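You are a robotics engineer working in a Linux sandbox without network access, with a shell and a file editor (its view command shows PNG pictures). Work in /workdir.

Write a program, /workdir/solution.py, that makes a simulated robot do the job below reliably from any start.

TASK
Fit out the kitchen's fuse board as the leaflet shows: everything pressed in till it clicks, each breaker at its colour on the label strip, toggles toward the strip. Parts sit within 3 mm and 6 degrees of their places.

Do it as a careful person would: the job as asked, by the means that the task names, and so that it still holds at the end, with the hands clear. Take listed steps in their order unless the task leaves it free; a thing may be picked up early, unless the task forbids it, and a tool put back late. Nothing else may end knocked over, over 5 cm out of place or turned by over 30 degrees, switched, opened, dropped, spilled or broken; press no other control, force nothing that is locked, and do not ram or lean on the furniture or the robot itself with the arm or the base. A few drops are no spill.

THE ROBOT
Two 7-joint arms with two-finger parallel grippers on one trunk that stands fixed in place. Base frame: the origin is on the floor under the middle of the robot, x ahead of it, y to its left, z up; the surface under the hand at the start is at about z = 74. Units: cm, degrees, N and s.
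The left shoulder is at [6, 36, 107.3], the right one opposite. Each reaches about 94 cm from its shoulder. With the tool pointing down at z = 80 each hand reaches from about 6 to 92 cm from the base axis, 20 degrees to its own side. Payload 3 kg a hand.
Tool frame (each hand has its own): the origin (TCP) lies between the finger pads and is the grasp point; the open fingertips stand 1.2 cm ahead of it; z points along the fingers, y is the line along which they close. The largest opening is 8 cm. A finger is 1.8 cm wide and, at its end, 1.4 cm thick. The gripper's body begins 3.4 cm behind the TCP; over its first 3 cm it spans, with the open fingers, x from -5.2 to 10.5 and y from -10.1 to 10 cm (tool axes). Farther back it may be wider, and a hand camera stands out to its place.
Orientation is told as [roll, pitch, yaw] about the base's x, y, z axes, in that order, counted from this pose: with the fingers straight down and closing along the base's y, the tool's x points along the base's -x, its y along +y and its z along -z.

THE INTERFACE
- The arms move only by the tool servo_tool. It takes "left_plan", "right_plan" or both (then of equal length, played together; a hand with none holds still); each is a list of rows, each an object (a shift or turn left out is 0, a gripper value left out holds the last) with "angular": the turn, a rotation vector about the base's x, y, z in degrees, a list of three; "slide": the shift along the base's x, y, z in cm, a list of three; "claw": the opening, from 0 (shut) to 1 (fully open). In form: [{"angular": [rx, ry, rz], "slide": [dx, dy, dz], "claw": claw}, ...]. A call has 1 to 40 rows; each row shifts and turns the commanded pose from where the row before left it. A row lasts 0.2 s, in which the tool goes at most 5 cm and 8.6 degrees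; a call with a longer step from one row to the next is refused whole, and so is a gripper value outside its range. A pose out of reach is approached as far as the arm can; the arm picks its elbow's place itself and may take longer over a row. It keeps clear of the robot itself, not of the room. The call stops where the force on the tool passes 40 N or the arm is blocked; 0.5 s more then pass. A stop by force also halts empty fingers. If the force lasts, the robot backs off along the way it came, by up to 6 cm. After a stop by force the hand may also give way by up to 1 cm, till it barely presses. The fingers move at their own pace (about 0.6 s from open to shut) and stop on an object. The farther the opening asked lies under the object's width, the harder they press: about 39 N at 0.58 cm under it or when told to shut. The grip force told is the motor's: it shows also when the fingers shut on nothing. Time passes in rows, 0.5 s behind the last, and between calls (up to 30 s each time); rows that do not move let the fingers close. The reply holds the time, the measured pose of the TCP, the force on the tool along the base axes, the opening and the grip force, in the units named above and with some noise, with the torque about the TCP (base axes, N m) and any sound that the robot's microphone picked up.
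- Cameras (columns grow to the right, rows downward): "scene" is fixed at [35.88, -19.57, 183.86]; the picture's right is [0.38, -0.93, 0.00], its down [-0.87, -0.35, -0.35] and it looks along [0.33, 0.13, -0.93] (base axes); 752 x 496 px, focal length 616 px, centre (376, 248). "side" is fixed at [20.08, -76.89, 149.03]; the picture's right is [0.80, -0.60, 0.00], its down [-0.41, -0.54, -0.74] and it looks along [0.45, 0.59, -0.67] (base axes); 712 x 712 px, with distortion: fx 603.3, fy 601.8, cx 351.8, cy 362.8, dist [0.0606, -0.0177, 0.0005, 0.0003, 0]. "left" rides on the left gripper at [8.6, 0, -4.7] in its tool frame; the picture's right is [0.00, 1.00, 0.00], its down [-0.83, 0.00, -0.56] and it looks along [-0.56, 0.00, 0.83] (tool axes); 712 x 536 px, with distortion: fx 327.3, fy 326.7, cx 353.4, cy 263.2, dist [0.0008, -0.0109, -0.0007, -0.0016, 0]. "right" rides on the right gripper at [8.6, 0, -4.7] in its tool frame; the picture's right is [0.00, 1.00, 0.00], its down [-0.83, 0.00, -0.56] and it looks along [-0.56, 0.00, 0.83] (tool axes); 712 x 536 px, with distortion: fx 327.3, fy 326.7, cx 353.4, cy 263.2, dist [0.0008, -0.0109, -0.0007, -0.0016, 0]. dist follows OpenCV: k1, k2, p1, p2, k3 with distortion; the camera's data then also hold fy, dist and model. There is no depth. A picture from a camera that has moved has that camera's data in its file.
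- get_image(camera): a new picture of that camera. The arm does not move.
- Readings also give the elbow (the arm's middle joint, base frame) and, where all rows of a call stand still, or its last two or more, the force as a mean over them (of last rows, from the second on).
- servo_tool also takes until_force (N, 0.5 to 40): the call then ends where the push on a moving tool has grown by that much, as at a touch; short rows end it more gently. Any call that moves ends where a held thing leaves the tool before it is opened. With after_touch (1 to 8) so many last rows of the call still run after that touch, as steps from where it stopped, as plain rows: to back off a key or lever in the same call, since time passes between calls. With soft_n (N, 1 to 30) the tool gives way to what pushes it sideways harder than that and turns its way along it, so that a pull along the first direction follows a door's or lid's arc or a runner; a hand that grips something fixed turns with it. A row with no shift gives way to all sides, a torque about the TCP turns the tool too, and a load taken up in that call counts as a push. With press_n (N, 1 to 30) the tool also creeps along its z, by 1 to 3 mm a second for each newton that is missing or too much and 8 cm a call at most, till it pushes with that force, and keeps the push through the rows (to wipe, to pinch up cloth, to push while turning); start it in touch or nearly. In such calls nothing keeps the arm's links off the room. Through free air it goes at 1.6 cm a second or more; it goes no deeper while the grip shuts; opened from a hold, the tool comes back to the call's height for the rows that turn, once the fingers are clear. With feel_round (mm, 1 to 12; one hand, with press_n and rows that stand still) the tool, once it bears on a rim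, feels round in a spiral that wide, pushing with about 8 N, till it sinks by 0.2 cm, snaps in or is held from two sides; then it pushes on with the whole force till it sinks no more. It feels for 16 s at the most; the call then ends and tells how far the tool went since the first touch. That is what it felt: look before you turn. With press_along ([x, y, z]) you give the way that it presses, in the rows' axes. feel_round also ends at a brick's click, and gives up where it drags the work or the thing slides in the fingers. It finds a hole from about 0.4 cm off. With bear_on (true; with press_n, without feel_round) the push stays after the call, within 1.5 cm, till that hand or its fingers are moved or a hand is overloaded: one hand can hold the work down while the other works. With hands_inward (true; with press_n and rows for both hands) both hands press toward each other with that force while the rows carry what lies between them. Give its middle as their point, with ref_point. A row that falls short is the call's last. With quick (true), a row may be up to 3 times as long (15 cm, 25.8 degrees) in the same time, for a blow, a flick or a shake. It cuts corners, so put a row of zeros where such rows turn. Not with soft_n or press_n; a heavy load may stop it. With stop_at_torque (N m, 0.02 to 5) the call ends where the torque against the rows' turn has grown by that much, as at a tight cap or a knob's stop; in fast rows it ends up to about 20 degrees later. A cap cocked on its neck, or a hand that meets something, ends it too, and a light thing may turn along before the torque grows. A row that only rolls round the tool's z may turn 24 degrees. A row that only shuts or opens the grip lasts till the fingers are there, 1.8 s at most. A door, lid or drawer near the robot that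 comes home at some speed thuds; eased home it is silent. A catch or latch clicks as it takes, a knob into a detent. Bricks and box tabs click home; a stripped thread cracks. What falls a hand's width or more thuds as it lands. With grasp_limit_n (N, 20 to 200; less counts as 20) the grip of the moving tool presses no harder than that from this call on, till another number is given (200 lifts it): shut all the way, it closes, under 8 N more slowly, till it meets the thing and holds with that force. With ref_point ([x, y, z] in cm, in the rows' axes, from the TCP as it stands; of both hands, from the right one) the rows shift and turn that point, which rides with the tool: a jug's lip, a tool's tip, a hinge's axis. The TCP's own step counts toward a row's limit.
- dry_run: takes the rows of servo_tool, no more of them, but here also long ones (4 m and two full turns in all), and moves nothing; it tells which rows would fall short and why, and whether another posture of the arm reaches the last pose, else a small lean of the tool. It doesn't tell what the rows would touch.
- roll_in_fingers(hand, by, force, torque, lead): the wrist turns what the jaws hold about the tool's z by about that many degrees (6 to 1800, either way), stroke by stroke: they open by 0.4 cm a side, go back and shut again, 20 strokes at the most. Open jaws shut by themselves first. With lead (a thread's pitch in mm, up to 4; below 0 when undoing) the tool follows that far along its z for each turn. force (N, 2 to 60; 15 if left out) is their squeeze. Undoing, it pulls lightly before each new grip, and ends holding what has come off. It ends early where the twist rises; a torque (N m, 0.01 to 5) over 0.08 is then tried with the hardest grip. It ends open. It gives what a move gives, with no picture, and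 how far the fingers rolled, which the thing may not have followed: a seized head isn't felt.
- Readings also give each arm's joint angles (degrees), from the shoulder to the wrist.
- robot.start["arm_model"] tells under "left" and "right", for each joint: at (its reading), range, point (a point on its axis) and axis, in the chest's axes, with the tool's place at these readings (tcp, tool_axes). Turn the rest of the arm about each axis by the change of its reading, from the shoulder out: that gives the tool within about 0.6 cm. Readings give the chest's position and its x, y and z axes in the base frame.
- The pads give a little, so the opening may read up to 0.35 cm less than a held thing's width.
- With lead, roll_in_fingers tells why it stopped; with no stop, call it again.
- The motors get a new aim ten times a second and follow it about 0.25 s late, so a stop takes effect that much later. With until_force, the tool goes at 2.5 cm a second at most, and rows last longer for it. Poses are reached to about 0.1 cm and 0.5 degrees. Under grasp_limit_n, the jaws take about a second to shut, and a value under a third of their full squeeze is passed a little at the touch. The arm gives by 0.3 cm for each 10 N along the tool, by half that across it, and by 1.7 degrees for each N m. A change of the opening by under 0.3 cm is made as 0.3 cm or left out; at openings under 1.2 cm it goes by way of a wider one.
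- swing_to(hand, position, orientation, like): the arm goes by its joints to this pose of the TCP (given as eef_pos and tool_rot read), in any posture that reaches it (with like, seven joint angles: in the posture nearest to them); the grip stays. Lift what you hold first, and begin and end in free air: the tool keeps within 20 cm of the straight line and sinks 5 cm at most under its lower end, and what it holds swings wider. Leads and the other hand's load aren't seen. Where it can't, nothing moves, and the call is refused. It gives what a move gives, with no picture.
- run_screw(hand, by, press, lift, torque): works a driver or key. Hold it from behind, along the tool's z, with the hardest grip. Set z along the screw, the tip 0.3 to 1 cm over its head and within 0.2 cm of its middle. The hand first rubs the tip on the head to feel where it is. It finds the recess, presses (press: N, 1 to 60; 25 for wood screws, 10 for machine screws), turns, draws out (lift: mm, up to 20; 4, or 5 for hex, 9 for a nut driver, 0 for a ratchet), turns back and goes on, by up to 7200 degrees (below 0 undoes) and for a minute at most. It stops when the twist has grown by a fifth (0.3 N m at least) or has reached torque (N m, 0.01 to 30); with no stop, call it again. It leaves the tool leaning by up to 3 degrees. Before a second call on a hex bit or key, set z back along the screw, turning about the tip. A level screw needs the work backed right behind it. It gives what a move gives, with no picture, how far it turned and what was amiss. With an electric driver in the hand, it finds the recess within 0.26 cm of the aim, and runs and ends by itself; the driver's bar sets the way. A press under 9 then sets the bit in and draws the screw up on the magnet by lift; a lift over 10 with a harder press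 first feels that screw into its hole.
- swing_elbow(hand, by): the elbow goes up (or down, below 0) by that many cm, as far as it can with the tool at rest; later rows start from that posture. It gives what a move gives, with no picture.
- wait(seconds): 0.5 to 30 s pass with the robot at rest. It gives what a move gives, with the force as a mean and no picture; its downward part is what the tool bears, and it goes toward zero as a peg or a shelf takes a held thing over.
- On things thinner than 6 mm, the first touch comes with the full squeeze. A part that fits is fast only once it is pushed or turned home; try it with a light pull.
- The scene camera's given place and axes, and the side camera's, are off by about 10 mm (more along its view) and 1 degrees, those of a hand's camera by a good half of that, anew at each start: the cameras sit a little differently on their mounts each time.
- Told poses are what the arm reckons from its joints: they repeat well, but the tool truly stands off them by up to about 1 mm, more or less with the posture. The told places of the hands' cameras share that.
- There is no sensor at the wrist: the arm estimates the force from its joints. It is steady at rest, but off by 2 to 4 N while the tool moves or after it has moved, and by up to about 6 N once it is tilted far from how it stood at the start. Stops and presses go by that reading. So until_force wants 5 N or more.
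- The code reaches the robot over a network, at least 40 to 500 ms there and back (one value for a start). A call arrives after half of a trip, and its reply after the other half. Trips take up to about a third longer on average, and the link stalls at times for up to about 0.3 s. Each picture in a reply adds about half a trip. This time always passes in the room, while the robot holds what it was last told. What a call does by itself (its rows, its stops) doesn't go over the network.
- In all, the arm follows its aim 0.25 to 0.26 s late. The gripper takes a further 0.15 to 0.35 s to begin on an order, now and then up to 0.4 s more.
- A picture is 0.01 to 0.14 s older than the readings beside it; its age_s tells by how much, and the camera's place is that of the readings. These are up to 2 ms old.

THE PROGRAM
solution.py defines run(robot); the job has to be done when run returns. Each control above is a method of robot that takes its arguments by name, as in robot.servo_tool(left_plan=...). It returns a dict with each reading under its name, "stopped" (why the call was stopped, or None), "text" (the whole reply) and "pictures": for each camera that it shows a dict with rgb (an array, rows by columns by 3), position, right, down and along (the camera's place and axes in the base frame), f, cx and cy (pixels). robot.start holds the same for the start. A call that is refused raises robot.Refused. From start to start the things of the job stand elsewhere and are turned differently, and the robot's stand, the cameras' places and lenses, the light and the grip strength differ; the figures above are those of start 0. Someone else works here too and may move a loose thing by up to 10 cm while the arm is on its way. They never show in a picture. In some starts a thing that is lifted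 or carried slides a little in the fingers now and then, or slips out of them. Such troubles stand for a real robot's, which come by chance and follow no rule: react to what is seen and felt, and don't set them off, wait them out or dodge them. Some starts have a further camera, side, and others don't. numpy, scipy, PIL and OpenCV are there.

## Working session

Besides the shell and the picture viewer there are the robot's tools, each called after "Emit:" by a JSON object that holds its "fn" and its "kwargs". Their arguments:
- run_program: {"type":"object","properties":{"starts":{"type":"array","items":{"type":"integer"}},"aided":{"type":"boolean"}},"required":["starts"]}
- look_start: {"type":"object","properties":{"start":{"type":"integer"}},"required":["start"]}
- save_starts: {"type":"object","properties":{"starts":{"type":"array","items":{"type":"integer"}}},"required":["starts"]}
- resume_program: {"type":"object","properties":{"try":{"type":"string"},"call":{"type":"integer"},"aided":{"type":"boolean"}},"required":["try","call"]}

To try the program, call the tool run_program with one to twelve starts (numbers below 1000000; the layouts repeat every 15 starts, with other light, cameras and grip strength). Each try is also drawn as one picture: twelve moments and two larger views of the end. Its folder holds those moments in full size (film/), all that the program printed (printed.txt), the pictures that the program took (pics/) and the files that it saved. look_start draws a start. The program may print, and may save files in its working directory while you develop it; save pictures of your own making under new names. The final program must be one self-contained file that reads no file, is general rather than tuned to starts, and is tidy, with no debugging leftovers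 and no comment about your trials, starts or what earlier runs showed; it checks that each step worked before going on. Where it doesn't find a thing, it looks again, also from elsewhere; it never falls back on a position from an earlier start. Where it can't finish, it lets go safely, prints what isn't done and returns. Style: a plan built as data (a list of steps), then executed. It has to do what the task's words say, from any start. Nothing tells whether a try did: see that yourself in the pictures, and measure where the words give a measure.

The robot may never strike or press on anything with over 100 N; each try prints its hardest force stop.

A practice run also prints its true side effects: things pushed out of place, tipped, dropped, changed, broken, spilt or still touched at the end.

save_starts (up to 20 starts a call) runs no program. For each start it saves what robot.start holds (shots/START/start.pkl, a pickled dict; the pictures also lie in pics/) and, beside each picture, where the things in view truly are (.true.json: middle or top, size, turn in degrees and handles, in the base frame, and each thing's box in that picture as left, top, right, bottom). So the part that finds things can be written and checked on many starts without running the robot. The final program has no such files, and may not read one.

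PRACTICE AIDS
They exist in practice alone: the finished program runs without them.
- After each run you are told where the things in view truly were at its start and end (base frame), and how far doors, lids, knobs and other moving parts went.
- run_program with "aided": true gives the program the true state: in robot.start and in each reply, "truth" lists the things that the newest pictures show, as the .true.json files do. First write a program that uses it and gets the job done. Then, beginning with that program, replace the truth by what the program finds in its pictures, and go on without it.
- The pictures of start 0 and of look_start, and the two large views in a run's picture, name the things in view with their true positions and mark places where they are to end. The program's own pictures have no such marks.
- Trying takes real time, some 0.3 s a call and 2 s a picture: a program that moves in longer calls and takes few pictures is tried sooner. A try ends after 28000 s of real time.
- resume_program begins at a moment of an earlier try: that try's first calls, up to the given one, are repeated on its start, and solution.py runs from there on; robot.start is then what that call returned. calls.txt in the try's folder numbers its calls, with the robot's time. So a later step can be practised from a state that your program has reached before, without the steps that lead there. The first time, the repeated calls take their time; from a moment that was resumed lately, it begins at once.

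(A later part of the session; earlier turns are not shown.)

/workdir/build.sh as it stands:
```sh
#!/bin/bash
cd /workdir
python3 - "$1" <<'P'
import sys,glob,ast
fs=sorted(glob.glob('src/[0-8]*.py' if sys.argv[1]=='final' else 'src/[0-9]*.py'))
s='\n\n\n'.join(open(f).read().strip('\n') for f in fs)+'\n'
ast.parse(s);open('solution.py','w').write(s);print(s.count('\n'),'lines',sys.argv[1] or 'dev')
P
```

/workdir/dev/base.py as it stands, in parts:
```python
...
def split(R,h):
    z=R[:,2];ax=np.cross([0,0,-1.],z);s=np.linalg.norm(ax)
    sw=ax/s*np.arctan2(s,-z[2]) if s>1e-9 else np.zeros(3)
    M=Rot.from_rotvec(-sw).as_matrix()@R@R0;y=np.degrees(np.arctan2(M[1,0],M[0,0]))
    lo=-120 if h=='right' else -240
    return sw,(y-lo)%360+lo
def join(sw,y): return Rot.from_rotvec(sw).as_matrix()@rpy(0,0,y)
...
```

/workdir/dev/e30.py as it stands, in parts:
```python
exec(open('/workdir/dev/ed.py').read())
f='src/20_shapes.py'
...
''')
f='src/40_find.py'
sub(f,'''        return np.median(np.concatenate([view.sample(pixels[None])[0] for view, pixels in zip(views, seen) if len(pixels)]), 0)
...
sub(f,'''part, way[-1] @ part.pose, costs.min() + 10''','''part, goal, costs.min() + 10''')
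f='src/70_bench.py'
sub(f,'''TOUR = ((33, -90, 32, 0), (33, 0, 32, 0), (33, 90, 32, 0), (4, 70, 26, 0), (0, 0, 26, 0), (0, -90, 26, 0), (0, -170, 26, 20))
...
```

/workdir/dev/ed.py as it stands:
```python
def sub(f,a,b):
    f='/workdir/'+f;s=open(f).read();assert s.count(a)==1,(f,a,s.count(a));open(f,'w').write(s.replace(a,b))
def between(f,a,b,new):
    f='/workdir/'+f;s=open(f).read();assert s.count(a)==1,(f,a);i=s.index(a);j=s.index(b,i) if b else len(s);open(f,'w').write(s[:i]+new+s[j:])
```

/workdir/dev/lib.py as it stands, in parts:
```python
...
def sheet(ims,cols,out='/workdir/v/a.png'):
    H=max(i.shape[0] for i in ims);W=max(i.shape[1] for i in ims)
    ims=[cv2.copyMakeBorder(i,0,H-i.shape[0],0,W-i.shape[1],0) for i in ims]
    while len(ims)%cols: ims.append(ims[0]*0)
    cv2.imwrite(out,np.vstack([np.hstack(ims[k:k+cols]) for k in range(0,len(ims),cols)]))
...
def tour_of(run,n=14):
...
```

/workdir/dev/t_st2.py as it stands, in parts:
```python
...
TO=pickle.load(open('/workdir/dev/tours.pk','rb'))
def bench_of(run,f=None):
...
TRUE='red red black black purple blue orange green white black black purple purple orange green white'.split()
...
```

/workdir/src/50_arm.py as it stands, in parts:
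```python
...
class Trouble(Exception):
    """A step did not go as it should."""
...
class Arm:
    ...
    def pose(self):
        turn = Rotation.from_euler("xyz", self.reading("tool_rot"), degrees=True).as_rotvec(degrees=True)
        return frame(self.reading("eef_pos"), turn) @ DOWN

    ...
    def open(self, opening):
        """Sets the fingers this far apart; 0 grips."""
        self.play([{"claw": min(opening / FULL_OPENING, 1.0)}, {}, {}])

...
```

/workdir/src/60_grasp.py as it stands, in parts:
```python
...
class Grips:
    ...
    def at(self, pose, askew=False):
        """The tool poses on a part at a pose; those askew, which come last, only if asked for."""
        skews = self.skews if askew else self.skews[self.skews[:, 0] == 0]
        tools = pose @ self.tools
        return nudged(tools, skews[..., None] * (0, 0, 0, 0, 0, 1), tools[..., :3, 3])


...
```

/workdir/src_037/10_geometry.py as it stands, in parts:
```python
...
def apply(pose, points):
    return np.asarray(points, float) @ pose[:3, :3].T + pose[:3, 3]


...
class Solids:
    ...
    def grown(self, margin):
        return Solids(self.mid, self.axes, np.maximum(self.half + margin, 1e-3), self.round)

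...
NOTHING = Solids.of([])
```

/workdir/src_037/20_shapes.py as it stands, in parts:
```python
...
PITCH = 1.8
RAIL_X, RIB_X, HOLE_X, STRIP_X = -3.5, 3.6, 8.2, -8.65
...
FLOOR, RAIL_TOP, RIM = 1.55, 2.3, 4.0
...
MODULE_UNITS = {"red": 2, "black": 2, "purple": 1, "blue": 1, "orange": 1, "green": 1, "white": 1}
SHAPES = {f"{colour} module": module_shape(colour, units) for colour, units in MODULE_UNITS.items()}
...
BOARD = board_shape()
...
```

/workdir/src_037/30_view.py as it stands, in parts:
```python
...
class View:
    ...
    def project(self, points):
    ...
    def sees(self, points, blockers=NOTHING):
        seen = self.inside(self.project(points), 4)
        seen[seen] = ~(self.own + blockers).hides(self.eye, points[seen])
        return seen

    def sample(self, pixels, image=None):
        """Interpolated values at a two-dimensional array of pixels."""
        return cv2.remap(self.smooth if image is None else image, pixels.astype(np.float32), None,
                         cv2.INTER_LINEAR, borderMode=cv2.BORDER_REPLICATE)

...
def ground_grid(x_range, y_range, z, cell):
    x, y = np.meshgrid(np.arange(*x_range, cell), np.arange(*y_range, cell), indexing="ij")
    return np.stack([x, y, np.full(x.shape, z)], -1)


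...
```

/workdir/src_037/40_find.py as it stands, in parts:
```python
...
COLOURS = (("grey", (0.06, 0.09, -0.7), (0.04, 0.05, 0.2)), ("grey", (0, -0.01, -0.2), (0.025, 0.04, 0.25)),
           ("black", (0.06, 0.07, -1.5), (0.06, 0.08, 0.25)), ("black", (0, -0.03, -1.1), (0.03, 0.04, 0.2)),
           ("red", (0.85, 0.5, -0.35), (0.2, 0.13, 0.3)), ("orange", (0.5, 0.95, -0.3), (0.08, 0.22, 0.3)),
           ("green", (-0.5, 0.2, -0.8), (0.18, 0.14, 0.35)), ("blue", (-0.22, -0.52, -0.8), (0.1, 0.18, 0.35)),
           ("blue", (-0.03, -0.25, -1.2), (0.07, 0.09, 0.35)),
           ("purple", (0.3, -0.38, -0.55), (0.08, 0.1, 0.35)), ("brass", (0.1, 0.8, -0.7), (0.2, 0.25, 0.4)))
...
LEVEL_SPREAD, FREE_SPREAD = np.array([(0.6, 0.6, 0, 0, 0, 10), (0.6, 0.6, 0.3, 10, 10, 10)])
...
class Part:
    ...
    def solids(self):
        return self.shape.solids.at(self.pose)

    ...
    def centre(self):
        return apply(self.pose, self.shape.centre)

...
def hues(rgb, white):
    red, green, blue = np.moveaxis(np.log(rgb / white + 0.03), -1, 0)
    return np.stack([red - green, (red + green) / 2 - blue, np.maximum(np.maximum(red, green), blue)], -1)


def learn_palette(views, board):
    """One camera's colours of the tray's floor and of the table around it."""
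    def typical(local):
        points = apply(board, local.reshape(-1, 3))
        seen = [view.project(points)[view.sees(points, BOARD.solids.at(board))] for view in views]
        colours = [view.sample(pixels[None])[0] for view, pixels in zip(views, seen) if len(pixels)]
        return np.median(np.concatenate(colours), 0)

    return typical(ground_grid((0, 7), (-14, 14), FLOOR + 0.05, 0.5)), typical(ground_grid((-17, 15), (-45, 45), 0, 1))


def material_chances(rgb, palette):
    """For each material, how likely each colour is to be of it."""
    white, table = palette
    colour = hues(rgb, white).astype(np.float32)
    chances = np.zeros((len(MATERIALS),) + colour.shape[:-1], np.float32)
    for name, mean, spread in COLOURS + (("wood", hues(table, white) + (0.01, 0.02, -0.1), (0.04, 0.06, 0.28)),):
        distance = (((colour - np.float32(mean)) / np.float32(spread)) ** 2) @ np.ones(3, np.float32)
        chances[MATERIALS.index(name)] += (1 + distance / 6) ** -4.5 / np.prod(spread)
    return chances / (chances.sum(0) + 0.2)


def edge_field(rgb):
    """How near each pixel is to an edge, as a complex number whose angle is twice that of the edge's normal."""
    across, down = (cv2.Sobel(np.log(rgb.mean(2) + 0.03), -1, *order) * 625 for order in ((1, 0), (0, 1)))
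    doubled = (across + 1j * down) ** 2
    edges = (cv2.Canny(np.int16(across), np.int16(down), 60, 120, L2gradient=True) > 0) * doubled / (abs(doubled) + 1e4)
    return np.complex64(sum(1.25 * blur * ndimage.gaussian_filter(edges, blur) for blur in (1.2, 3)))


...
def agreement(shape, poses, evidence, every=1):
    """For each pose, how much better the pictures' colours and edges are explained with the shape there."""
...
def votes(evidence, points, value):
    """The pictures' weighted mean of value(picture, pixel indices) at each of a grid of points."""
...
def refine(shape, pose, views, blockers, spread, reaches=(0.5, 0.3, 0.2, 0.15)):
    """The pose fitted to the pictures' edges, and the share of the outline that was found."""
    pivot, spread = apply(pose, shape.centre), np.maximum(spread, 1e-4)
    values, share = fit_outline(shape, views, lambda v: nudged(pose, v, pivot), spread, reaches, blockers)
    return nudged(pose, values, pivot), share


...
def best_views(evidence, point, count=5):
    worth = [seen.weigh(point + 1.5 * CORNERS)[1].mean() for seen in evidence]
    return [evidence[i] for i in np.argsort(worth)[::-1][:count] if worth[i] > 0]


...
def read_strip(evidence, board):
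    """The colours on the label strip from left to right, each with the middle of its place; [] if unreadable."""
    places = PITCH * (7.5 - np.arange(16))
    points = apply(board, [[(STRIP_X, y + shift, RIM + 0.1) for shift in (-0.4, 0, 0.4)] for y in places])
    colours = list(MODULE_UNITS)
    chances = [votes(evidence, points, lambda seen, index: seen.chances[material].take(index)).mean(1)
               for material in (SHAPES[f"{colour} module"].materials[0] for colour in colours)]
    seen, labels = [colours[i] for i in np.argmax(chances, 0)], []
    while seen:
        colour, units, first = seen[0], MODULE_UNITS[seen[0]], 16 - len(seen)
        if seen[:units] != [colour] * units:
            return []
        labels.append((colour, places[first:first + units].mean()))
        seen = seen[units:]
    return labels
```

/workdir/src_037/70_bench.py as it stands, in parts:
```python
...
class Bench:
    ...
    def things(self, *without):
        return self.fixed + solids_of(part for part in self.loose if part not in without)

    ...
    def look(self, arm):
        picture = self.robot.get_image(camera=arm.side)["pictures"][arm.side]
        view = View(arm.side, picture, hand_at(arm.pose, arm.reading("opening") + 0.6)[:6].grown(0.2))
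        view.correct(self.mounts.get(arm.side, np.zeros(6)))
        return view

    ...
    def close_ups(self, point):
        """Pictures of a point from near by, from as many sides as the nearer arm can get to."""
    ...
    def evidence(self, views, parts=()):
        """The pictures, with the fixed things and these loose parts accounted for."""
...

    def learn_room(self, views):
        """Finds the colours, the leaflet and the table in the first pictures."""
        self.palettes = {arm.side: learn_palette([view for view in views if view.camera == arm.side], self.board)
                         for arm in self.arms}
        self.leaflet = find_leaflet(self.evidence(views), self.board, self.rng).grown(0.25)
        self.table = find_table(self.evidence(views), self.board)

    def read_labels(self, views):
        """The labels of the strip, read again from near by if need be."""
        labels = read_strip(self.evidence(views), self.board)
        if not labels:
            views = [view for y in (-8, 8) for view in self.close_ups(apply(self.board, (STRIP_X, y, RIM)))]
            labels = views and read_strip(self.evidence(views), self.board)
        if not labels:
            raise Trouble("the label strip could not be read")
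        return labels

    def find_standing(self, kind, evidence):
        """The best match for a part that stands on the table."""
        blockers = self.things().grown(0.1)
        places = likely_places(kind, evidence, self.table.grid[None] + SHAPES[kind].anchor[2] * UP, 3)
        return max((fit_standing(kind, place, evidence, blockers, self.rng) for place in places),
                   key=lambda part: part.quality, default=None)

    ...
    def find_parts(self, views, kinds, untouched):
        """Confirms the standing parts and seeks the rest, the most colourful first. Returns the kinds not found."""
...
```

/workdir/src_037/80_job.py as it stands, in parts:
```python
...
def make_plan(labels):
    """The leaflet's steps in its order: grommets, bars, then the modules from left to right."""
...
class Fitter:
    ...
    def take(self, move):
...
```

```bash
cd /workdir; export OMP_NUM_THREADS=1
cat > dev/t_st3.py <<'E'
NOS=1
exec(open('/workdir/dev/t_st2.py').read())
for run in ['032_start1200','032_start1205','034_start107','034_start109','034_start110','035_start1206','035_start1208','037_start113','037_start115']:
    b,views=bench_of(run);ev=b.evidence(views);T=np.array(TRUE)
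    places=PITCH*(7.5-np.arange(16));P=apply(b.board,[[(STRIP_X,y+s,RIM+.1) for s in(-.4,0,.4)] for y in places])
    for cam in('right','left'):
        e=[s for s in ev if s.view.camera==cam]
        H={s:hues(s.view.sample(s.view.project(s.eye+s.rays)),b.palettes[s.view.camera][0]) for s in e}
        h=np.stack([votes(e,P,lambda s,i:H[s][...,c].take(i)).mean(1) for c in range(3)],1)
        print(run[4:],cam[0],b.palettes[cam][0].round(2),b.palettes[cam][1].round(2),' '.join('%s%s'%(c[:3],h[T==c].mean(0).round(2)) for c in ('black','orange','red','blue')))
E
python3 dev/t_st3.py; python3 - <<'E'
exec(open('/workdir/dev/lib.py').read())
v=tour_of('037_start113');w=tour_of('032_start1205')
sheet([np.ascontiguousarray(x.rgb[::-1,::-1,::-1]) for x in (v[1],v[4],v[8],w[4])],2)
E
```

```text
start1200 r [0.72 0.72 0.69] [0.46 0.38 0.29] bla[-0.   -0.05 -1.03] ora[0.48 0.93 0.03] red[ 0.91  0.5  -0.16] blu[-0.41 -0.75 -0.13]
start1200 l [0.75 0.72 0.67] [0.45 0.36 0.27] bla[ 0.   -0.04 -1.01] ora[0.45 0.85 0.03] red[ 0.91  0.51 -0.12] blu[-0.38 -0.71 -0.13]
start1205 r [0.66 0.62 0.54] [0.44 0.33 0.22] bla[ 0.01 -0.02 -1.01] ora[0.48 0.96 0.08] red[ 0.9   0.53 -0.08] blu[-0.41 -0.74 -0.08]
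start1205 l [0.66 0.63 0.57] [0.41 0.32 0.22] bla[ 0.01 -0.03 -1.05] ora[0.45 0.91 0.05] red[ 0.94  0.54 -0.13] blu[-0.39 -0.73 -0.14]
start107 r [0.96 0.96 0.94] [0.69 0.57 0.43] bla[ 0.03  0.01 -1.  ] ora[ 0.4   0.82 -0.02] red[ 0.83  0.5  -0.11] blu[-0.36 -0.65 -0.18]
start107 l [1. 1. 1.] [0.74 0.61 0.47] bla[ 0.02  0.02 -0.88] ora[ 0.31  0.71 -0.01] red[ 0.85  0.52 -0.04] blu[-0.34 -0.61 -0.12]
start109 r [0.98 0.91 0.84] [0.73 0.56 0.38] bla[ 0.06  0.06 -0.95] ora[ 0.39  0.79 -0.01] red[ 0.87  0.56 -0.05] blu[-0.33 -0.61 -0.19]
start109 l [0.96 0.93 0.88] [0.65 0.53 0.39] bla[ 0.03  0.01 -0.95] ora[ 0.35  0.69 -0.04] red[ 0.83  0.5  -0.12] blu[-0.33 -0.62 -0.16]
start110 r [0.91 0.91 0.88] [0.61 0.51 0.38] bla[-0.01 -0.05 -1.09] ora[ 0.46  0.94 -0.07] red[ 0.87  0.5  -0.05] blu[-0.43 -0.74 -0.21]
start110 l [0.98 0.98 0.97] [0.61 0.51 0.4 ] bla[-0.01 -0.05 -1.09] ora[ 0.42  0.9  -0.06] red[ 0.91  0.51 -0.14] blu[-0.41 -0.73 -0.21]
start1206 r [0.94 0.93 0.93] [0.63 0.52 0.42] bla[-0.   -0.07 -0.95] ora[0.42 0.8  0.  ] red[ 0.81  0.43 -0.14] blu[-0.37 -0.68 -0.13]
start1206 l [0.93 0.89 0.88] [0.61 0.5  0.4 ] bla[-0.01 -0.08 -0.95] ora[0.4  0.8  0.01] red[ 0.9   0.47 -0.12] blu[-0.42 -0.73 -0.11]
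start1208 r [0.88 0.85 0.77] [0.6  0.49 0.34] bla[ 0.03  0.01 -0.94] ora[0.42 0.86 0.02] red[ 0.79  0.47 -0.05] blu[-0.33 -0.63 -0.16]
start1208 l [0.99 0.96 0.87] [0.63 0.51 0.35] bla[ 0.03  0.01 -1.01] ora[ 0.4   0.87 -0.01] red[ 0.9   0.54 -0.1 ] blu[-0.35 -0.66 -0.2 ]
start113 r [0.95 0.93 0.87] [0.68 0.54 0.39] bla[ 0.06  0.04 -0.93] ora[ 0.4   0.75 -0.02] red[ 0.8   0.49 -0.11] blu[-0.29 -0.59 -0.23]
start113 l [0.99 0.95 0.88] [0.68 0.54 0.39] bla[ 0.05  0.02 -0.97] ora[ 0.34  0.73 -0.05] red[ 0.86  0.52 -0.09] blu[-0.32 -0.63 -0.17]
start115 r [0.92 0.93 0.93] [0.61 0.52 0.41] bla[-0.   -0.05 -1.  ] ora[0.43 0.84 0.02] red[ 0.85  0.47 -0.13] blu[-0.37 -0.68 -0.17]
start115 l [1.   1.   0.99] [0.62 0.51 0.41] bla[ 0.01 -0.04 -0.98] ora[ 0.41  0.83 -0.01] red[ 0.91  0.5  -0.12] blu[-0.39 -0.69 -0.17]
```

View /workdir/v/a.png

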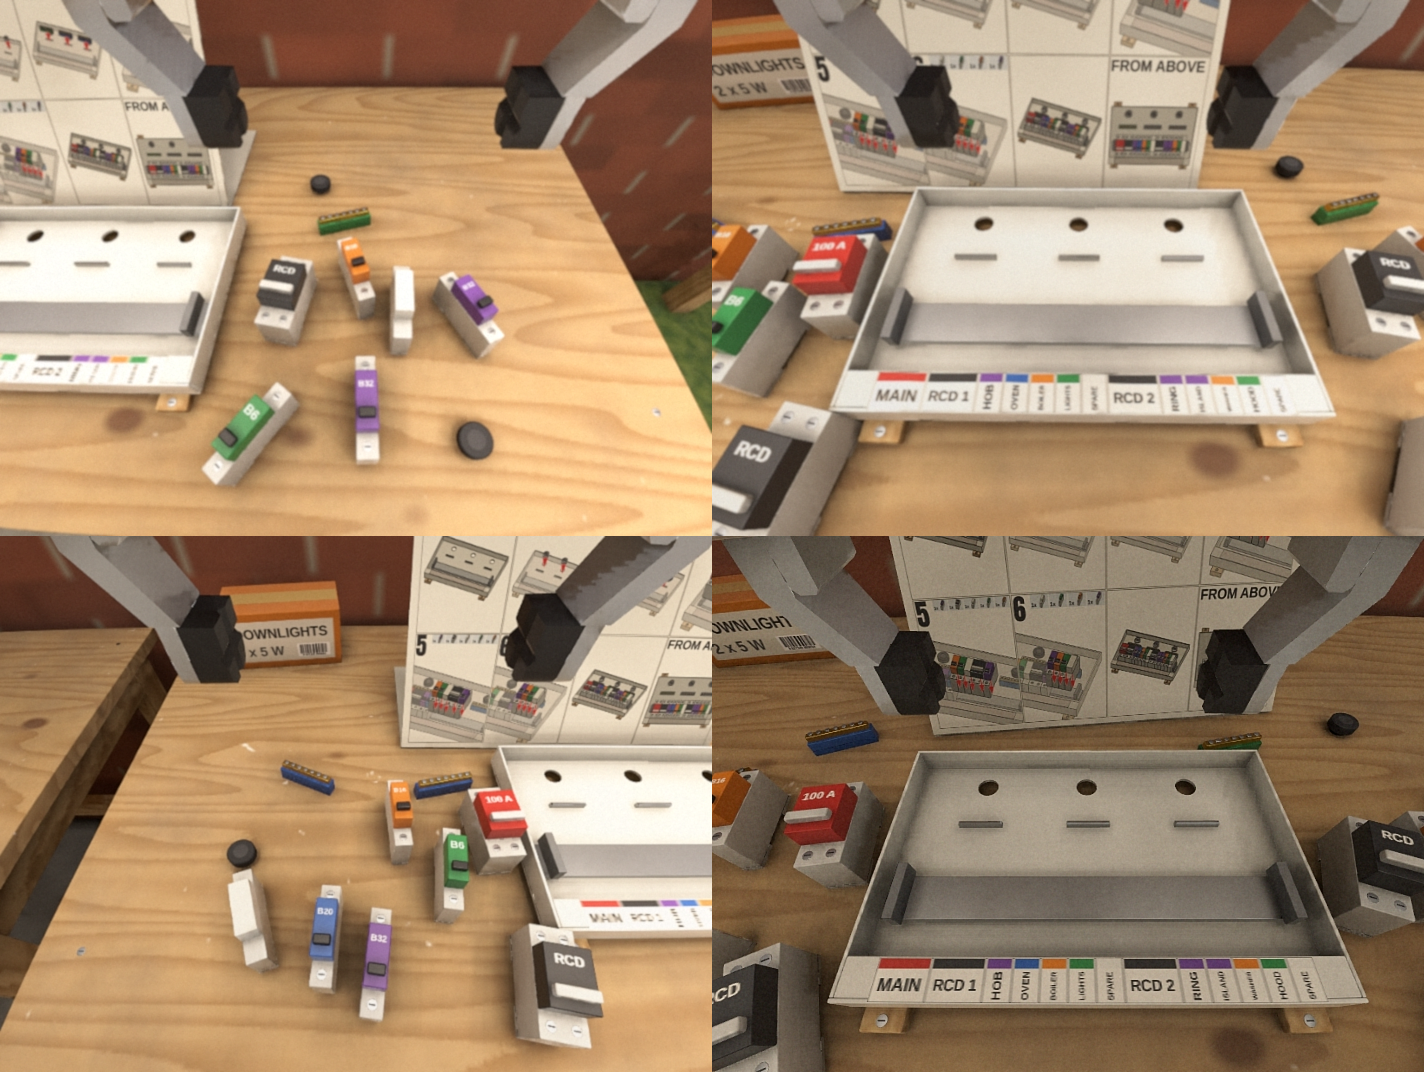

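```bash
cd /workdir; export OMP_NUM_THREADS=1
cat > /tmp/e.py <<'E'
exec(open('/workdir/dev/ed.py').read())
between('src/40_find.py','    colours = list(MODULE_UNITS)\n','    while seen:','''    colours = list(MODULE_UNITS)
    chances = {colour: votes(evidence, points, lambda seen, index: seen.chances[material].take(index)).mean(1)
               for colour in colours for material in SHAPES[f"{colour} module"].materials[:1]}
    dark = votes(evidence, points, lambda seen, index: seen.lightness.take(index)).mean(1) < -0.5
    chances["black"], chances["white"] = (chances["black"] + chances["white"]) * np.array([dark, ~dark])
    seen, labels = [colours[i] for i in np.argmax(list(chances.values()), 0)], []
''')
sub('src/40_find.py','''edge_field(rgb)
        self.explained =''','''edge_field(rgb)
        self.lightness = hues(rgb, palette[0])[..., 2]
        self.explained =''')
E
python3 /tmp/e.py
cat > dev/t_st4.py <<'E'
NOS=1
exec(open('/workdir/dev/t_st2.py').read())
KINDS=[s.kind for s in make_plan([(c,0) for c in 'red black purple blue orange green white black purple purple orange green white'.split()])]
def expo(g,cast=(1,1,1),blur=0,noise=0):
    def f(v):
        x=v.rgb/255.*g*np.array(cast)
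        if blur: x=cv2.GaussianBlur(x,(0,0),blur)
        x=x+np.random.default_rng(0).normal(size=x.shape)*noise
        return (x.clip(0,1)*255).round().astype(np.uint8)
    return f
def test(run,f,tag,parts=True):
    b,views=bench_of(run,f);lab=read_strip(b.evidence(views),b.board);ok=[c for c,_ in lab]==[k.split()[0] for k in KINDS[6:]]
    out='%s %s strip %s'%(run[4:],tag,ok or [c for c,_ in lab])
    if parts:
        b.table=None;b.leaflet=NOTHING;b.learn_room(views)
        b.find_anyhow=lambda *a:None;miss=b.find_parts(views,KINDS,True)
        q={}
        for p in b.loose: q[p.kind]=min(q.get(p.kind,9),p.quality)
        out+=' missing %s '%miss+' '.join('%s%s%.2f'%(k[:3],k.split()[-1][0],v) for k,v in q.items())+' tab %s leaf %d'%(b.table.top.half[0,:2].round(0),len(b.leaflet))
    print(out,flush=True)
if __name__=='__main__' and 'NOT' not in globals():
    for run in TO: 
        b,views=bench_of(run);assert [c for c,_ in read_strip(b.evidence(views),b.board)]==[k.split()[0] for k in KINDS[6:]],run
    print('all strips ok')
    for run in ('032_start1205','037_start113','034_start107','034_start109'): test(run,None,'-')
    for run in ('037_start113','034_start107'):
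        test(run,expo(1.12,(1.03,1,.95)),'bright warm');test(run,expo(1.15,(.95,1,1.08)),'bright cool')
    test('032_start1205',expo(.7,noise=.015),'dark')
E
timeout 575 python3 dev/t_st4.py
```

```text
all strips ok
start1205 - strip True missing [] greb0.70 blub0.51 redm0.90 purm0.57 blum0.79 oram0.67 grem0.71 grog1.09 blam0.82 whim0.94 tab [64. 25.] leaf 2
start113 - strip True missing [] greb0.69 blub0.57 redm0.90 purm0.46 blum0.64 oram0.37 grem0.82 grog0.47 blam0.52 whim0.68 tab [64. 24.] leaf 2
start107 - strip True missing [] greb0.92 blub0.65 redm0.87 purm0.64 blum0.64 oram0.69 grem0.79 grog1.01 blam0.68 whim0.87 tab [64. 25.] leaf 2
start109 - strip True missing ['grommet'] greb0.73 blub0.66 redm0.73 purm0.50 blum0.56 oram0.37 grem0.77 grog0.71 blam0.68 whim0.69 tab [24. 64.] leaf 2
start113 bright warm strip True missing ['purple module', 'orange module', 'grommet', 'grommet', 'black module'] greb0.61 blub0.50 redm0.85 purm0.43 blum0.48 oram0.43 grem0.58 grog0.47 blam0.56 whim0.43 tab [64. 25.] leaf 2
start113 bright cool strip True missing [] greb0.70 blub0.58 redm0.88 purm0.50 blum0.63 oram0.40 grem0.84 grog0.53 blam0.56 whim0.67 tab [64. 24.] leaf 2
start107 bright warm strip True missing ['grommet'] greb0.86 blub0.61 redm0.75 purm0.58 blum0.57 oram0.55 grem0.68 grog0.72 blam0.49 whim0.62 tab [25. 64.] leaf 2
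start107 bright cool strip True missing [] greb0.97 blub0.71 redm0.88 purm0.66 blum0.64 oram0.68 grem0.84 grog1.05 blam0.71 whim0.88 tab [64. 25.] leaf 2
start1205 dark strip True missing [] greb0.69 blub0.51 redm0.86 purm0.53 blum0.75 oram0.65 grem0.69 grog1.06 blam0.77 whim0.90 tab [64. 25.] leaf 2
```

```bash
cd /workdir; export OMP_NUM_THREADS=1
cat > /tmp/e.py <<'E'
exec(open('/workdir/dev/ed.py').read())
between('src/40_find.py','def learn_palette(views, board):','    chances = np.zeros','''def learn_palette(views, board, labels=()):
    """One camera's white, which is that of the tray's floor, and the colours with those of table and labels added."""
    def typical(local):
        points = apply(board, local.reshape(-1, 3))
        seen = [view.project(points)[view.sees(points, BOARD.solids.at(board))] for view in views]
        colours = [view.sample(pixels[None])[0] for view, pixels in zip(views, seen) if len(pixels)]
        return np.median(np.concatenate(colours), 0)

    white = typical(ground_grid((0, 7), (-14, 14), FLOOR + 0.05, 0.5))
    table = hues(typical(ground_grid((-17, 15), (-45, 45), 0, 1)), white)
    colours = [*COLOURS, ("wood", table + (0.01, 0.02, -0.1), (0.04, 0.06, 0.28))]
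    for colour in {colour for colour, _ in labels} - {"white"}:
        label = hues(typical(np.array([(STRIP_X, y, RIM + 0.15) for name, y in labels if name == colour])), white)
        colours.append((colour, label - (0, 0, 0.15), (0.03, 0.04, 0.2) + 0.12 * abs(label) * (1, 1, 0)))
    return white, colours


def material_chances(rgb, palette):
    """For each material, how likely each colour is to be of it."""
    white, colours = palette
    colour = hues(rgb, white).astype(np.float32)
''')
sub('src/40_find.py','''in COLOURS + (("wood", hues(table, white) + (0.01, 0.02, -0.1), (0.04, 0.06, 0.28)),):''','in colours:')
between('src/70_bench.py','    def learn_room(self, views):','        self.leaflet = find','''    def learn_colours(self, views, labels=()):
        for arm in self.arms:
            own_views = [view for view in views if view.camera == arm.side]
            self.palettes[arm.side] = learn_palette(own_views, self.board, labels)

    def learn_room(self, views):
        """Finds the colours, the leaflet and the table in the first pictures."""
        self.learn_colours(views)
''')
between('src/70_bench.py','        """The labels of the strip, read again','    def find_standing','''        """The labels of the strip, read again from near by if need be. They also show how the colours look."""
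        labels = read_strip(self.evidence(views), self.board)
        if not labels:
            near = [view for y in (-8, 8) for view in self.close_ups(apply(self.board, (STRIP_X, y, RIM)))]
            labels = near and read_strip(self.evidence(near), self.board)
        if not labels:
            raise Trouble("the label strip could not be read")
        self.learn_colours(views, labels)
        return labels

''')
sub('dev/t_st4.py','b.learn_room(views)\n','b.learn_room(views)\n        if not os.environ.get("NOLAB"): b.read_labels(views)\n')
E
python3 /tmp/e.py
cat > dev/t_st5.py <<'E'
NOT=1
exec(open('/workdir/dev/t_st4.py').read())
for run in ('032_start1205','037_start113','034_start107','034_start109'): test(run,None,'-')
for run in ('037_start113','034_start107'): test(run,expo(1.12,(1.03,1,.95)),'bright warm')
test('032_start1205',expo(.7,noise=.015),'dark')
b,views=bench_of('037_start113');b.read_labels(views)
for c in b.palettes['right'][1][-7:]: print(c)
E
timeout 575 python3 dev/t_st5.py
```

```text
start1205 - strip True missing [] greb0.70 blub0.51 redm0.89 purm0.56 blum0.78 oram0.67 grem0.71 grog1.10 blam0.84 whim0.94 tab [64. 25.] leaf 2
start113 - strip True missing [] greb0.69 blub0.57 redm0.87 purm0.46 blum0.63 oram0.38 grem0.81 grog0.51 blam0.59 whim0.67 tab [64. 24.] leaf 2
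start107 - strip True missing [] greb0.91 blub0.64 redm0.85 purm0.62 blum0.63 oram0.70 grem0.79 grog1.04 blam0.71 whim0.86 tab [64. 25.] leaf 2
start109 - strip True missing [] greb0.73 blub0.62 redm0.73 purm0.50 blum0.55 oram0.39 grem0.76 grog0.64 blam0.70 whim0.69 tab [24. 64.] leaf 2
start113 bright warm strip True missing ['purple module', 'orange module'] greb0.61 blub0.52 redm0.77 purm0.42 blum0.43 oram0.43 grem0.55 grog0.46 blam0.37 whim0.42 tab [64. 25.] leaf 2
start107 bright warm strip True missing [] greb0.86 blub0.62 redm0.71 purm0.51 blum0.53 oram0.53 grem0.62 grog0.94 blam0.51 whim0.59 tab [25. 64.] leaf 2
start1205 dark strip True missing [] greb0.69 blub0.50 redm0.85 purm0.52 blum0.75 oram0.65 grem0.69 grog1.05 blam0.77 whim0.90 tab [64. 25.] leaf 2
('wood', array([ 0.204,  0.36 , -0.397]), (0.04, 0.06, 0.28))
('red', array([ 0.84 ,  0.508, -0.203]), array([0.131, 0.101, 0.2  ]))
('purple', array([ 0.36 , -0.383, -0.39 ]), array([0.073, 0.086, 0.2  ]))
('black', array([ 0.051,  0.031, -1.054]), array([0.036, 0.044, 0.2  ]))
('orange', array([ 0.376,  0.768, -0.139]), array([0.075, 0.132, 0.2  ]))
('green', array([-0.517,  0.164, -0.46 ]), array([0.092, 0.06 , 0.2  ]))
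('blue', array([-0.321, -0.635, -0.279]), array([0.069, 0.116, 0.2  ]))
```

```bash
cd /workdir; export OMP_NUM_THREADS=1
cat > dev/t_st6.py <<'E'
NOT=1
exec(open('/workdir/dev/t_st4.py').read())
run=sys.argv[1];b,views=bench_of(run);b.read_labels(views);b.find_anyhow=lambda *a:None;b.find_parts(views,KINDS,True)
for p in sorted(b.loose,key=lambda p:p.quality)[:7]:
    ev=best_views(b.evidence(views,[q for q in b.loose if q is not p]),p.centre)
    sh=refine(p.shape,p.pose,[e.view for e in ev],b.things(p).grown(.1),LEVEL_SPREAD/2,(.2,.15))[1]
    print(p.kind,p.centre.round(1),'q%.2f share %.2f merit %.2f'%(p.quality,sh,agreement(p.shape,p.pose[None],ev)[0]))
C=np.array([(60,110,150),(220,220,220),(0,0,0),(0,0,255),(0,140,255),(0,200,0),(255,80,0),(200,0,160),(0,255,255)])
ims=[]
for i in (1,8):
    e=b.evidence([views[i]])[0];ims+=[views[i].rgb[::-1,::-1,::-1].copy(),cv2.resize(np.einsum('mij,mc->ijc',e.chances,C).clip(0,255).astype(np.uint8)[::-1,::-1],None,fx=2,fy=2)]
sheet(ims,2)
E
python3 dev/t_st6.py 037_start113
```

```text
orange module [ 76.6 -48.5  77.6] q0.37 share 0.73 merit 0.53
purple module [ 72.1 -60.   77.6] q0.47 share 0.68 merit 0.72
grommet [ 93.5 -43.1  74.8] q0.53 share 0.53 merit 1.00
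blue bar [82.   6.7 75.3] q0.57 share 0.76 merit 0.92
black module [ 73.6 -41.4  77.6] q0.59 share 0.68 merit 0.81
purple module [ 62.7 -49.7  77.6] q0.60 share 0.73 merit 0.84
blue module [63.8 19.8 77.6] q0.63 share 0.76 merit 0.80
```

View /workdir/v/a.png

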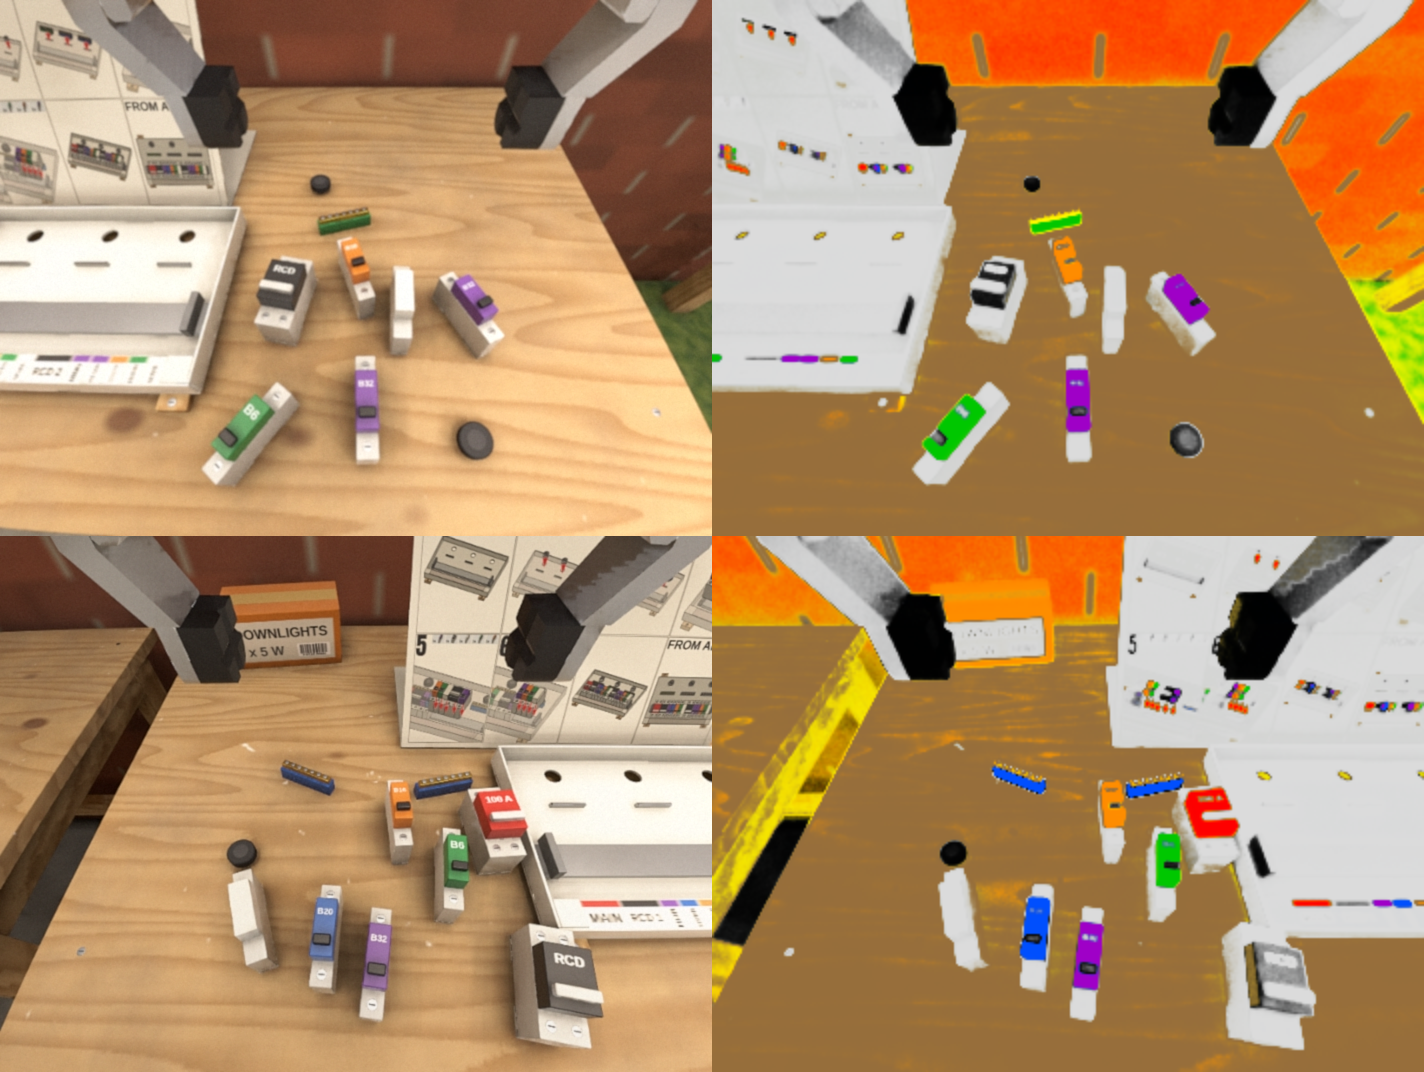

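```bash
cd /workdir; export OMP_NUM_THREADS=1; awk 'length>120 {print FILENAME": "FNR}' src/[0-8]*.py; ./build.sh
cat > dev/t_st7.py <<'E'
NOT=1
exec(open('/workdir/dev/t_st4.py').read())
for run in TO: test(run,None,'-')
E
nohup python3 dev/t_st7.py > /tmp/st7.txt 2>&1 &
```

```text
2008 lines dev
```

Emit:
{"fn": "run_program", "kwargs": {"starts": [113,110,99], "aided": true}}

```text
start 113: the program ran to its end; ended at 1492 s after 718 calls; force stops 0; side effects: none; picture: runs/039_start113/film.png
truly, at the start (base frame, cm): cable grommet middle [72.7, 29.7, 74.8], turned -82.0 degrees; cable grommet middle [60.3, -59.3, 74.8], turned -51.0 degrees; cable grommet middle [93.6, -43.2, 74.8], turned -85.0 degrees; green earth bar middle [86.3, -46.9, 75.2], turned -73.0 degrees; blue neutral bar middle [82.0, 6.7, 75.2], turned -77.0 degrees; blue neutral bar middle [83.4, 23.6, 75.2], turned -115.0 degrees; red main switch middle [74.8, 3.1, 77.6], turned -86.0 degrees; black trip switch middle [60.2, 1.7, 77.6], turned -101.0 degrees; purple breaker middle [62.6, -49.7, 77.6], turned -89.0 degrees; blue breaker middle [63.8, 19.8, 77.6], turned -94.0 degrees; orange breaker middle [76.5, -48.5, 77.6], turned -72.0 degrees; green breaker middle [69.8, 8.3, 77.6], turned -98.0 degrees; white blank middle [65.4, 26.6, 77.3], turned -70.0 degrees; black trip switch middle [73.6, -41.4, 77.6], turned -101.0 degrees; purple breaker middle [61.7, 15.7, 77.6], turned -98.0 degrees; purple breaker middle [72.0, -60.0, 77.6], turned -62.0 degrees
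truly, at the end (base frame, cm): cable grommet middle [83.2, -17.0, 75.7], turned -55.0 degrees; cable grommet middle [83.2, -7.0, 75.7], turned -105.0 degrees; cable grommet middle [83.2, -27.0, 75.7], turned 128.0 degrees; green earth bar middle [78.6, -7.0, 76.8], turned -90.0 degrees; blue neutral bar middle [78.6, -27.0, 76.8], turned -90.0 degrees; blue neutral bar middle [78.6, -17.0, 76.8], turned -90.0 degrees; red main switch middle [71.5, -4.4, 79.4], turned -90.0 degrees; black trip switch middle [71.5, -20.6, 79.4], turned -90.0 degrees; purple breaker middle [71.5, -10.7, 79.4], turned -90.0 degrees; blue breaker middle [71.5, -12.5, 79.4], turned -90.0 degrees; orange breaker middle [71.5, -14.3, 79.4], turned -89.0 degrees; green breaker middle [71.5, -28.7, 79.4], turned -90.0 degrees; white blank middle [71.5, -30.5, 79.1], turned -90.0 degrees; black trip switch middle [71.5, -8.0, 79.4], turned -90.0 degrees; purple breaker middle [71.5, -23.3, 79.4], turned -90.0 degrees; purple breaker middle [71.5, -25.1, 79.4], turned -90.0 degrees
right rib: the hand met something on its way down to the blue bar; looking again.
label 12 of the strip: the part left the fingers; looking again.
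All parts clicked home.
real 1303 s, 718 calls, 457 MB

start 110: the program ran to its end; ended at 1162 s after 624 calls; force stops 0; side effects: none; picture: runs/039_start110/film.png
truly, at the start (base frame, cm): cable grommet middle [74.5, 25.5, 74.8], turned -90.0 degrees; cable grommet middle [65.1, -58.3, 74.8], turned -86.0 degrees; cable grommet middle [93.1, -47.9, 74.8], turned -96.0 degrees; green earth bar middle [89.1, -33.1, 75.2], turned -77.0 degrees; blue neutral bar middle [91.0, 11.3, 75.2], turned -70.0 degrees; blue neutral bar middle [83.9, 21.3, 75.2], turned -69.0 degrees; red main switch middle [77.3, 4.8, 77.6], turned -83.0 degrees; black trip switch middle [63.1, 4.2, 77.6], turned -65.0 degrees; purple breaker middle [61.6, -47.6, 77.6], turned -80.0 degrees; blue breaker middle [61.1, 17.0, 77.6], turned -86.0 degrees; orange breaker middle [74.0, -44.7, 77.6], turned -94.0 degrees; green breaker middle [72.1, 21.4, 77.6], turned -89.0 degrees; white blank middle [73.6, 31.2, 77.3], turned -117.0 degrees; black trip switch middle [73.2, -39.0, 77.6], turned -110.0 degrees; purple breaker middle [64.7, 12.0, 77.6], turned -107.0 degrees; purple breaker middle [62.8, -52.8, 77.6], turned -74.0 degrees
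truly, at the end (base frame, cm): cable grommet middle [83.2, -17.0, 75.7], turned -134.0 degrees; cable grommet middle [83.2, -7.0, 75.7], turned -156.0 degrees; cable grommet middle [83.2, -27.0, 75.7], turned 117.0 degrees; green earth bar middle [78.6, -7.0, 76.8], turned -90.0 degrees; blue neutral bar middle [78.6, -27.0, 76.8], turned -90.0 degrees; blue neutral bar middle [78.6, -17.0, 76.8], turned -90.0 degrees; red main switch middle [71.5, -4.4, 79.4], turned -90.0 degrees; black trip switch middle [71.5, -20.6, 79.4], turned -90.0 degrees; purple breaker middle [71.5, -10.7, 79.4], turned -90.0 degrees; blue breaker middle [71.5, -12.5, 79.4], turned -90.0 degrees; orange breaker middle [71.5, -14.3, 79.4], turned -90.0 degrees; green breaker middle [71.5, -28.7, 79.4], turned -90.0 degrees; white blank middle [71.5, -30.5, 79.1], turned -90.0 degrees; black trip switch middle [71.5, -8.0, 79.4], turned -90.0 degrees; purple breaker middle [71.5, -25.1, 79.4], turned -90.0 degrees; purple breaker middle [71.5, -23.3, 79.4], turned -90.0 degrees
All parts clicked home.
real 1022 s, 624 calls, 448 MB

start 99: the program ran to its end; ended at 2569 s after 1183 calls; force stops 0; side effects: none; picture: runs/039_start99/film.png
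truly, at the start (base frame, cm): cable grommet middle [70.4, 12.0, 74.8], turned -87.0 degrees; cable grommet middle [68.3, -59.8, 74.8], turned -73.0 degrees; cable grommet middle [81.5, -55.5, 74.8], turned -62.0 degrees; green earth bar middle [93.1, -43.8, 75.2], turned -93.0 degrees; blue neutral bar middle [85.9, 5.6, 75.2], turned -64.0 degrees; blue neutral bar middle [92.5, 20.5, 75.2], turned -74.0 degrees; red main switch middle [72.6, 4.4, 77.6], turned -112.0 degrees; black trip switch middle [61.7, 2.1, 77.6], turned -90.0 degrees; purple breaker middle [61.0, -46.0, 77.6], turned -91.0 degrees; blue breaker middle [62.9, 19.3, 77.6], turned -117.0 degrees; orange breaker middle [61.4, -35.3, 77.6], turned -117.0 degrees; green breaker middle [73.2, 17.8, 77.6], turned -74.0 degrees; white blank middle [62.8, 29.0, 77.3], turned -63.0 degrees; black trip switch middle [78.0, -42.0, 77.6], turned -101.0 degrees; purple breaker middle [59.0, 11.9, 77.6], turned -85.0 degrees; purple breaker middle [62.3, -54.1, 77.6], turned -71.0 degrees
truly, at the end (base frame, cm): cable grommet middle [83.2, -27.0, 75.7], turned -85.0 degrees; cable grommet middle [83.2, -7.0, 75.7], turned -160.0 degrees; cable grommet middle [83.2, -17.0, 75.7], turned -9.0 degrees; green earth bar middle [78.6, -7.0, 76.8], turned -90.0 degrees; blue neutral bar middle [78.6, -17.0, 76.8], turned -90.0 degrees; blue neutral bar middle [78.6, -27.0, 76.8], turned -90.0 degrees; red main switch middle [71.5, -4.4, 79.4], turned -90.0 degrees; black trip switch middle [71.5, -8.0, 79.4], turned -90.0 degrees; purple breaker middle [71.5, -23.3, 79.4], turned -90.0 degrees; blue breaker middle [71.5, -12.5, 79.4], turned -90.0 degrees; orange breaker middle [71.5, -26.9, 79.4],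 turned -90.0 degrees; green breaker middle [71.5, -28.7, 79.4], turned -90.0 degrees; white blank middle [71.5, -30.5, 79.1], turned -90.0 degrees; black trip switch middle [71.5, -20.6, 79.4], turned -90.0 degrees; purple breaker middle [71.5, -10.7, 79.4], turned -90.0 degrees; purple breaker middle [71.5, -25.1, 79.4], turned -90.0 degrees
label 2 of the strip: the part left the fingers; looking again.
label 4 of the strip: the part left the fingers; looking again.
label 5 of the strip: the part left the fingers; looking again.
label 5 of the strip: the part left the fingers; looking again.
label 5 of the strip: the part left the fingers; looking again.
label 5 of the strip: the orange module is not held as it was taken; looking again.
label 9 of the strip: the part left the fingers; looking again.
All parts clicked home.
real 2412 s, 1183 calls, 510 MB
```

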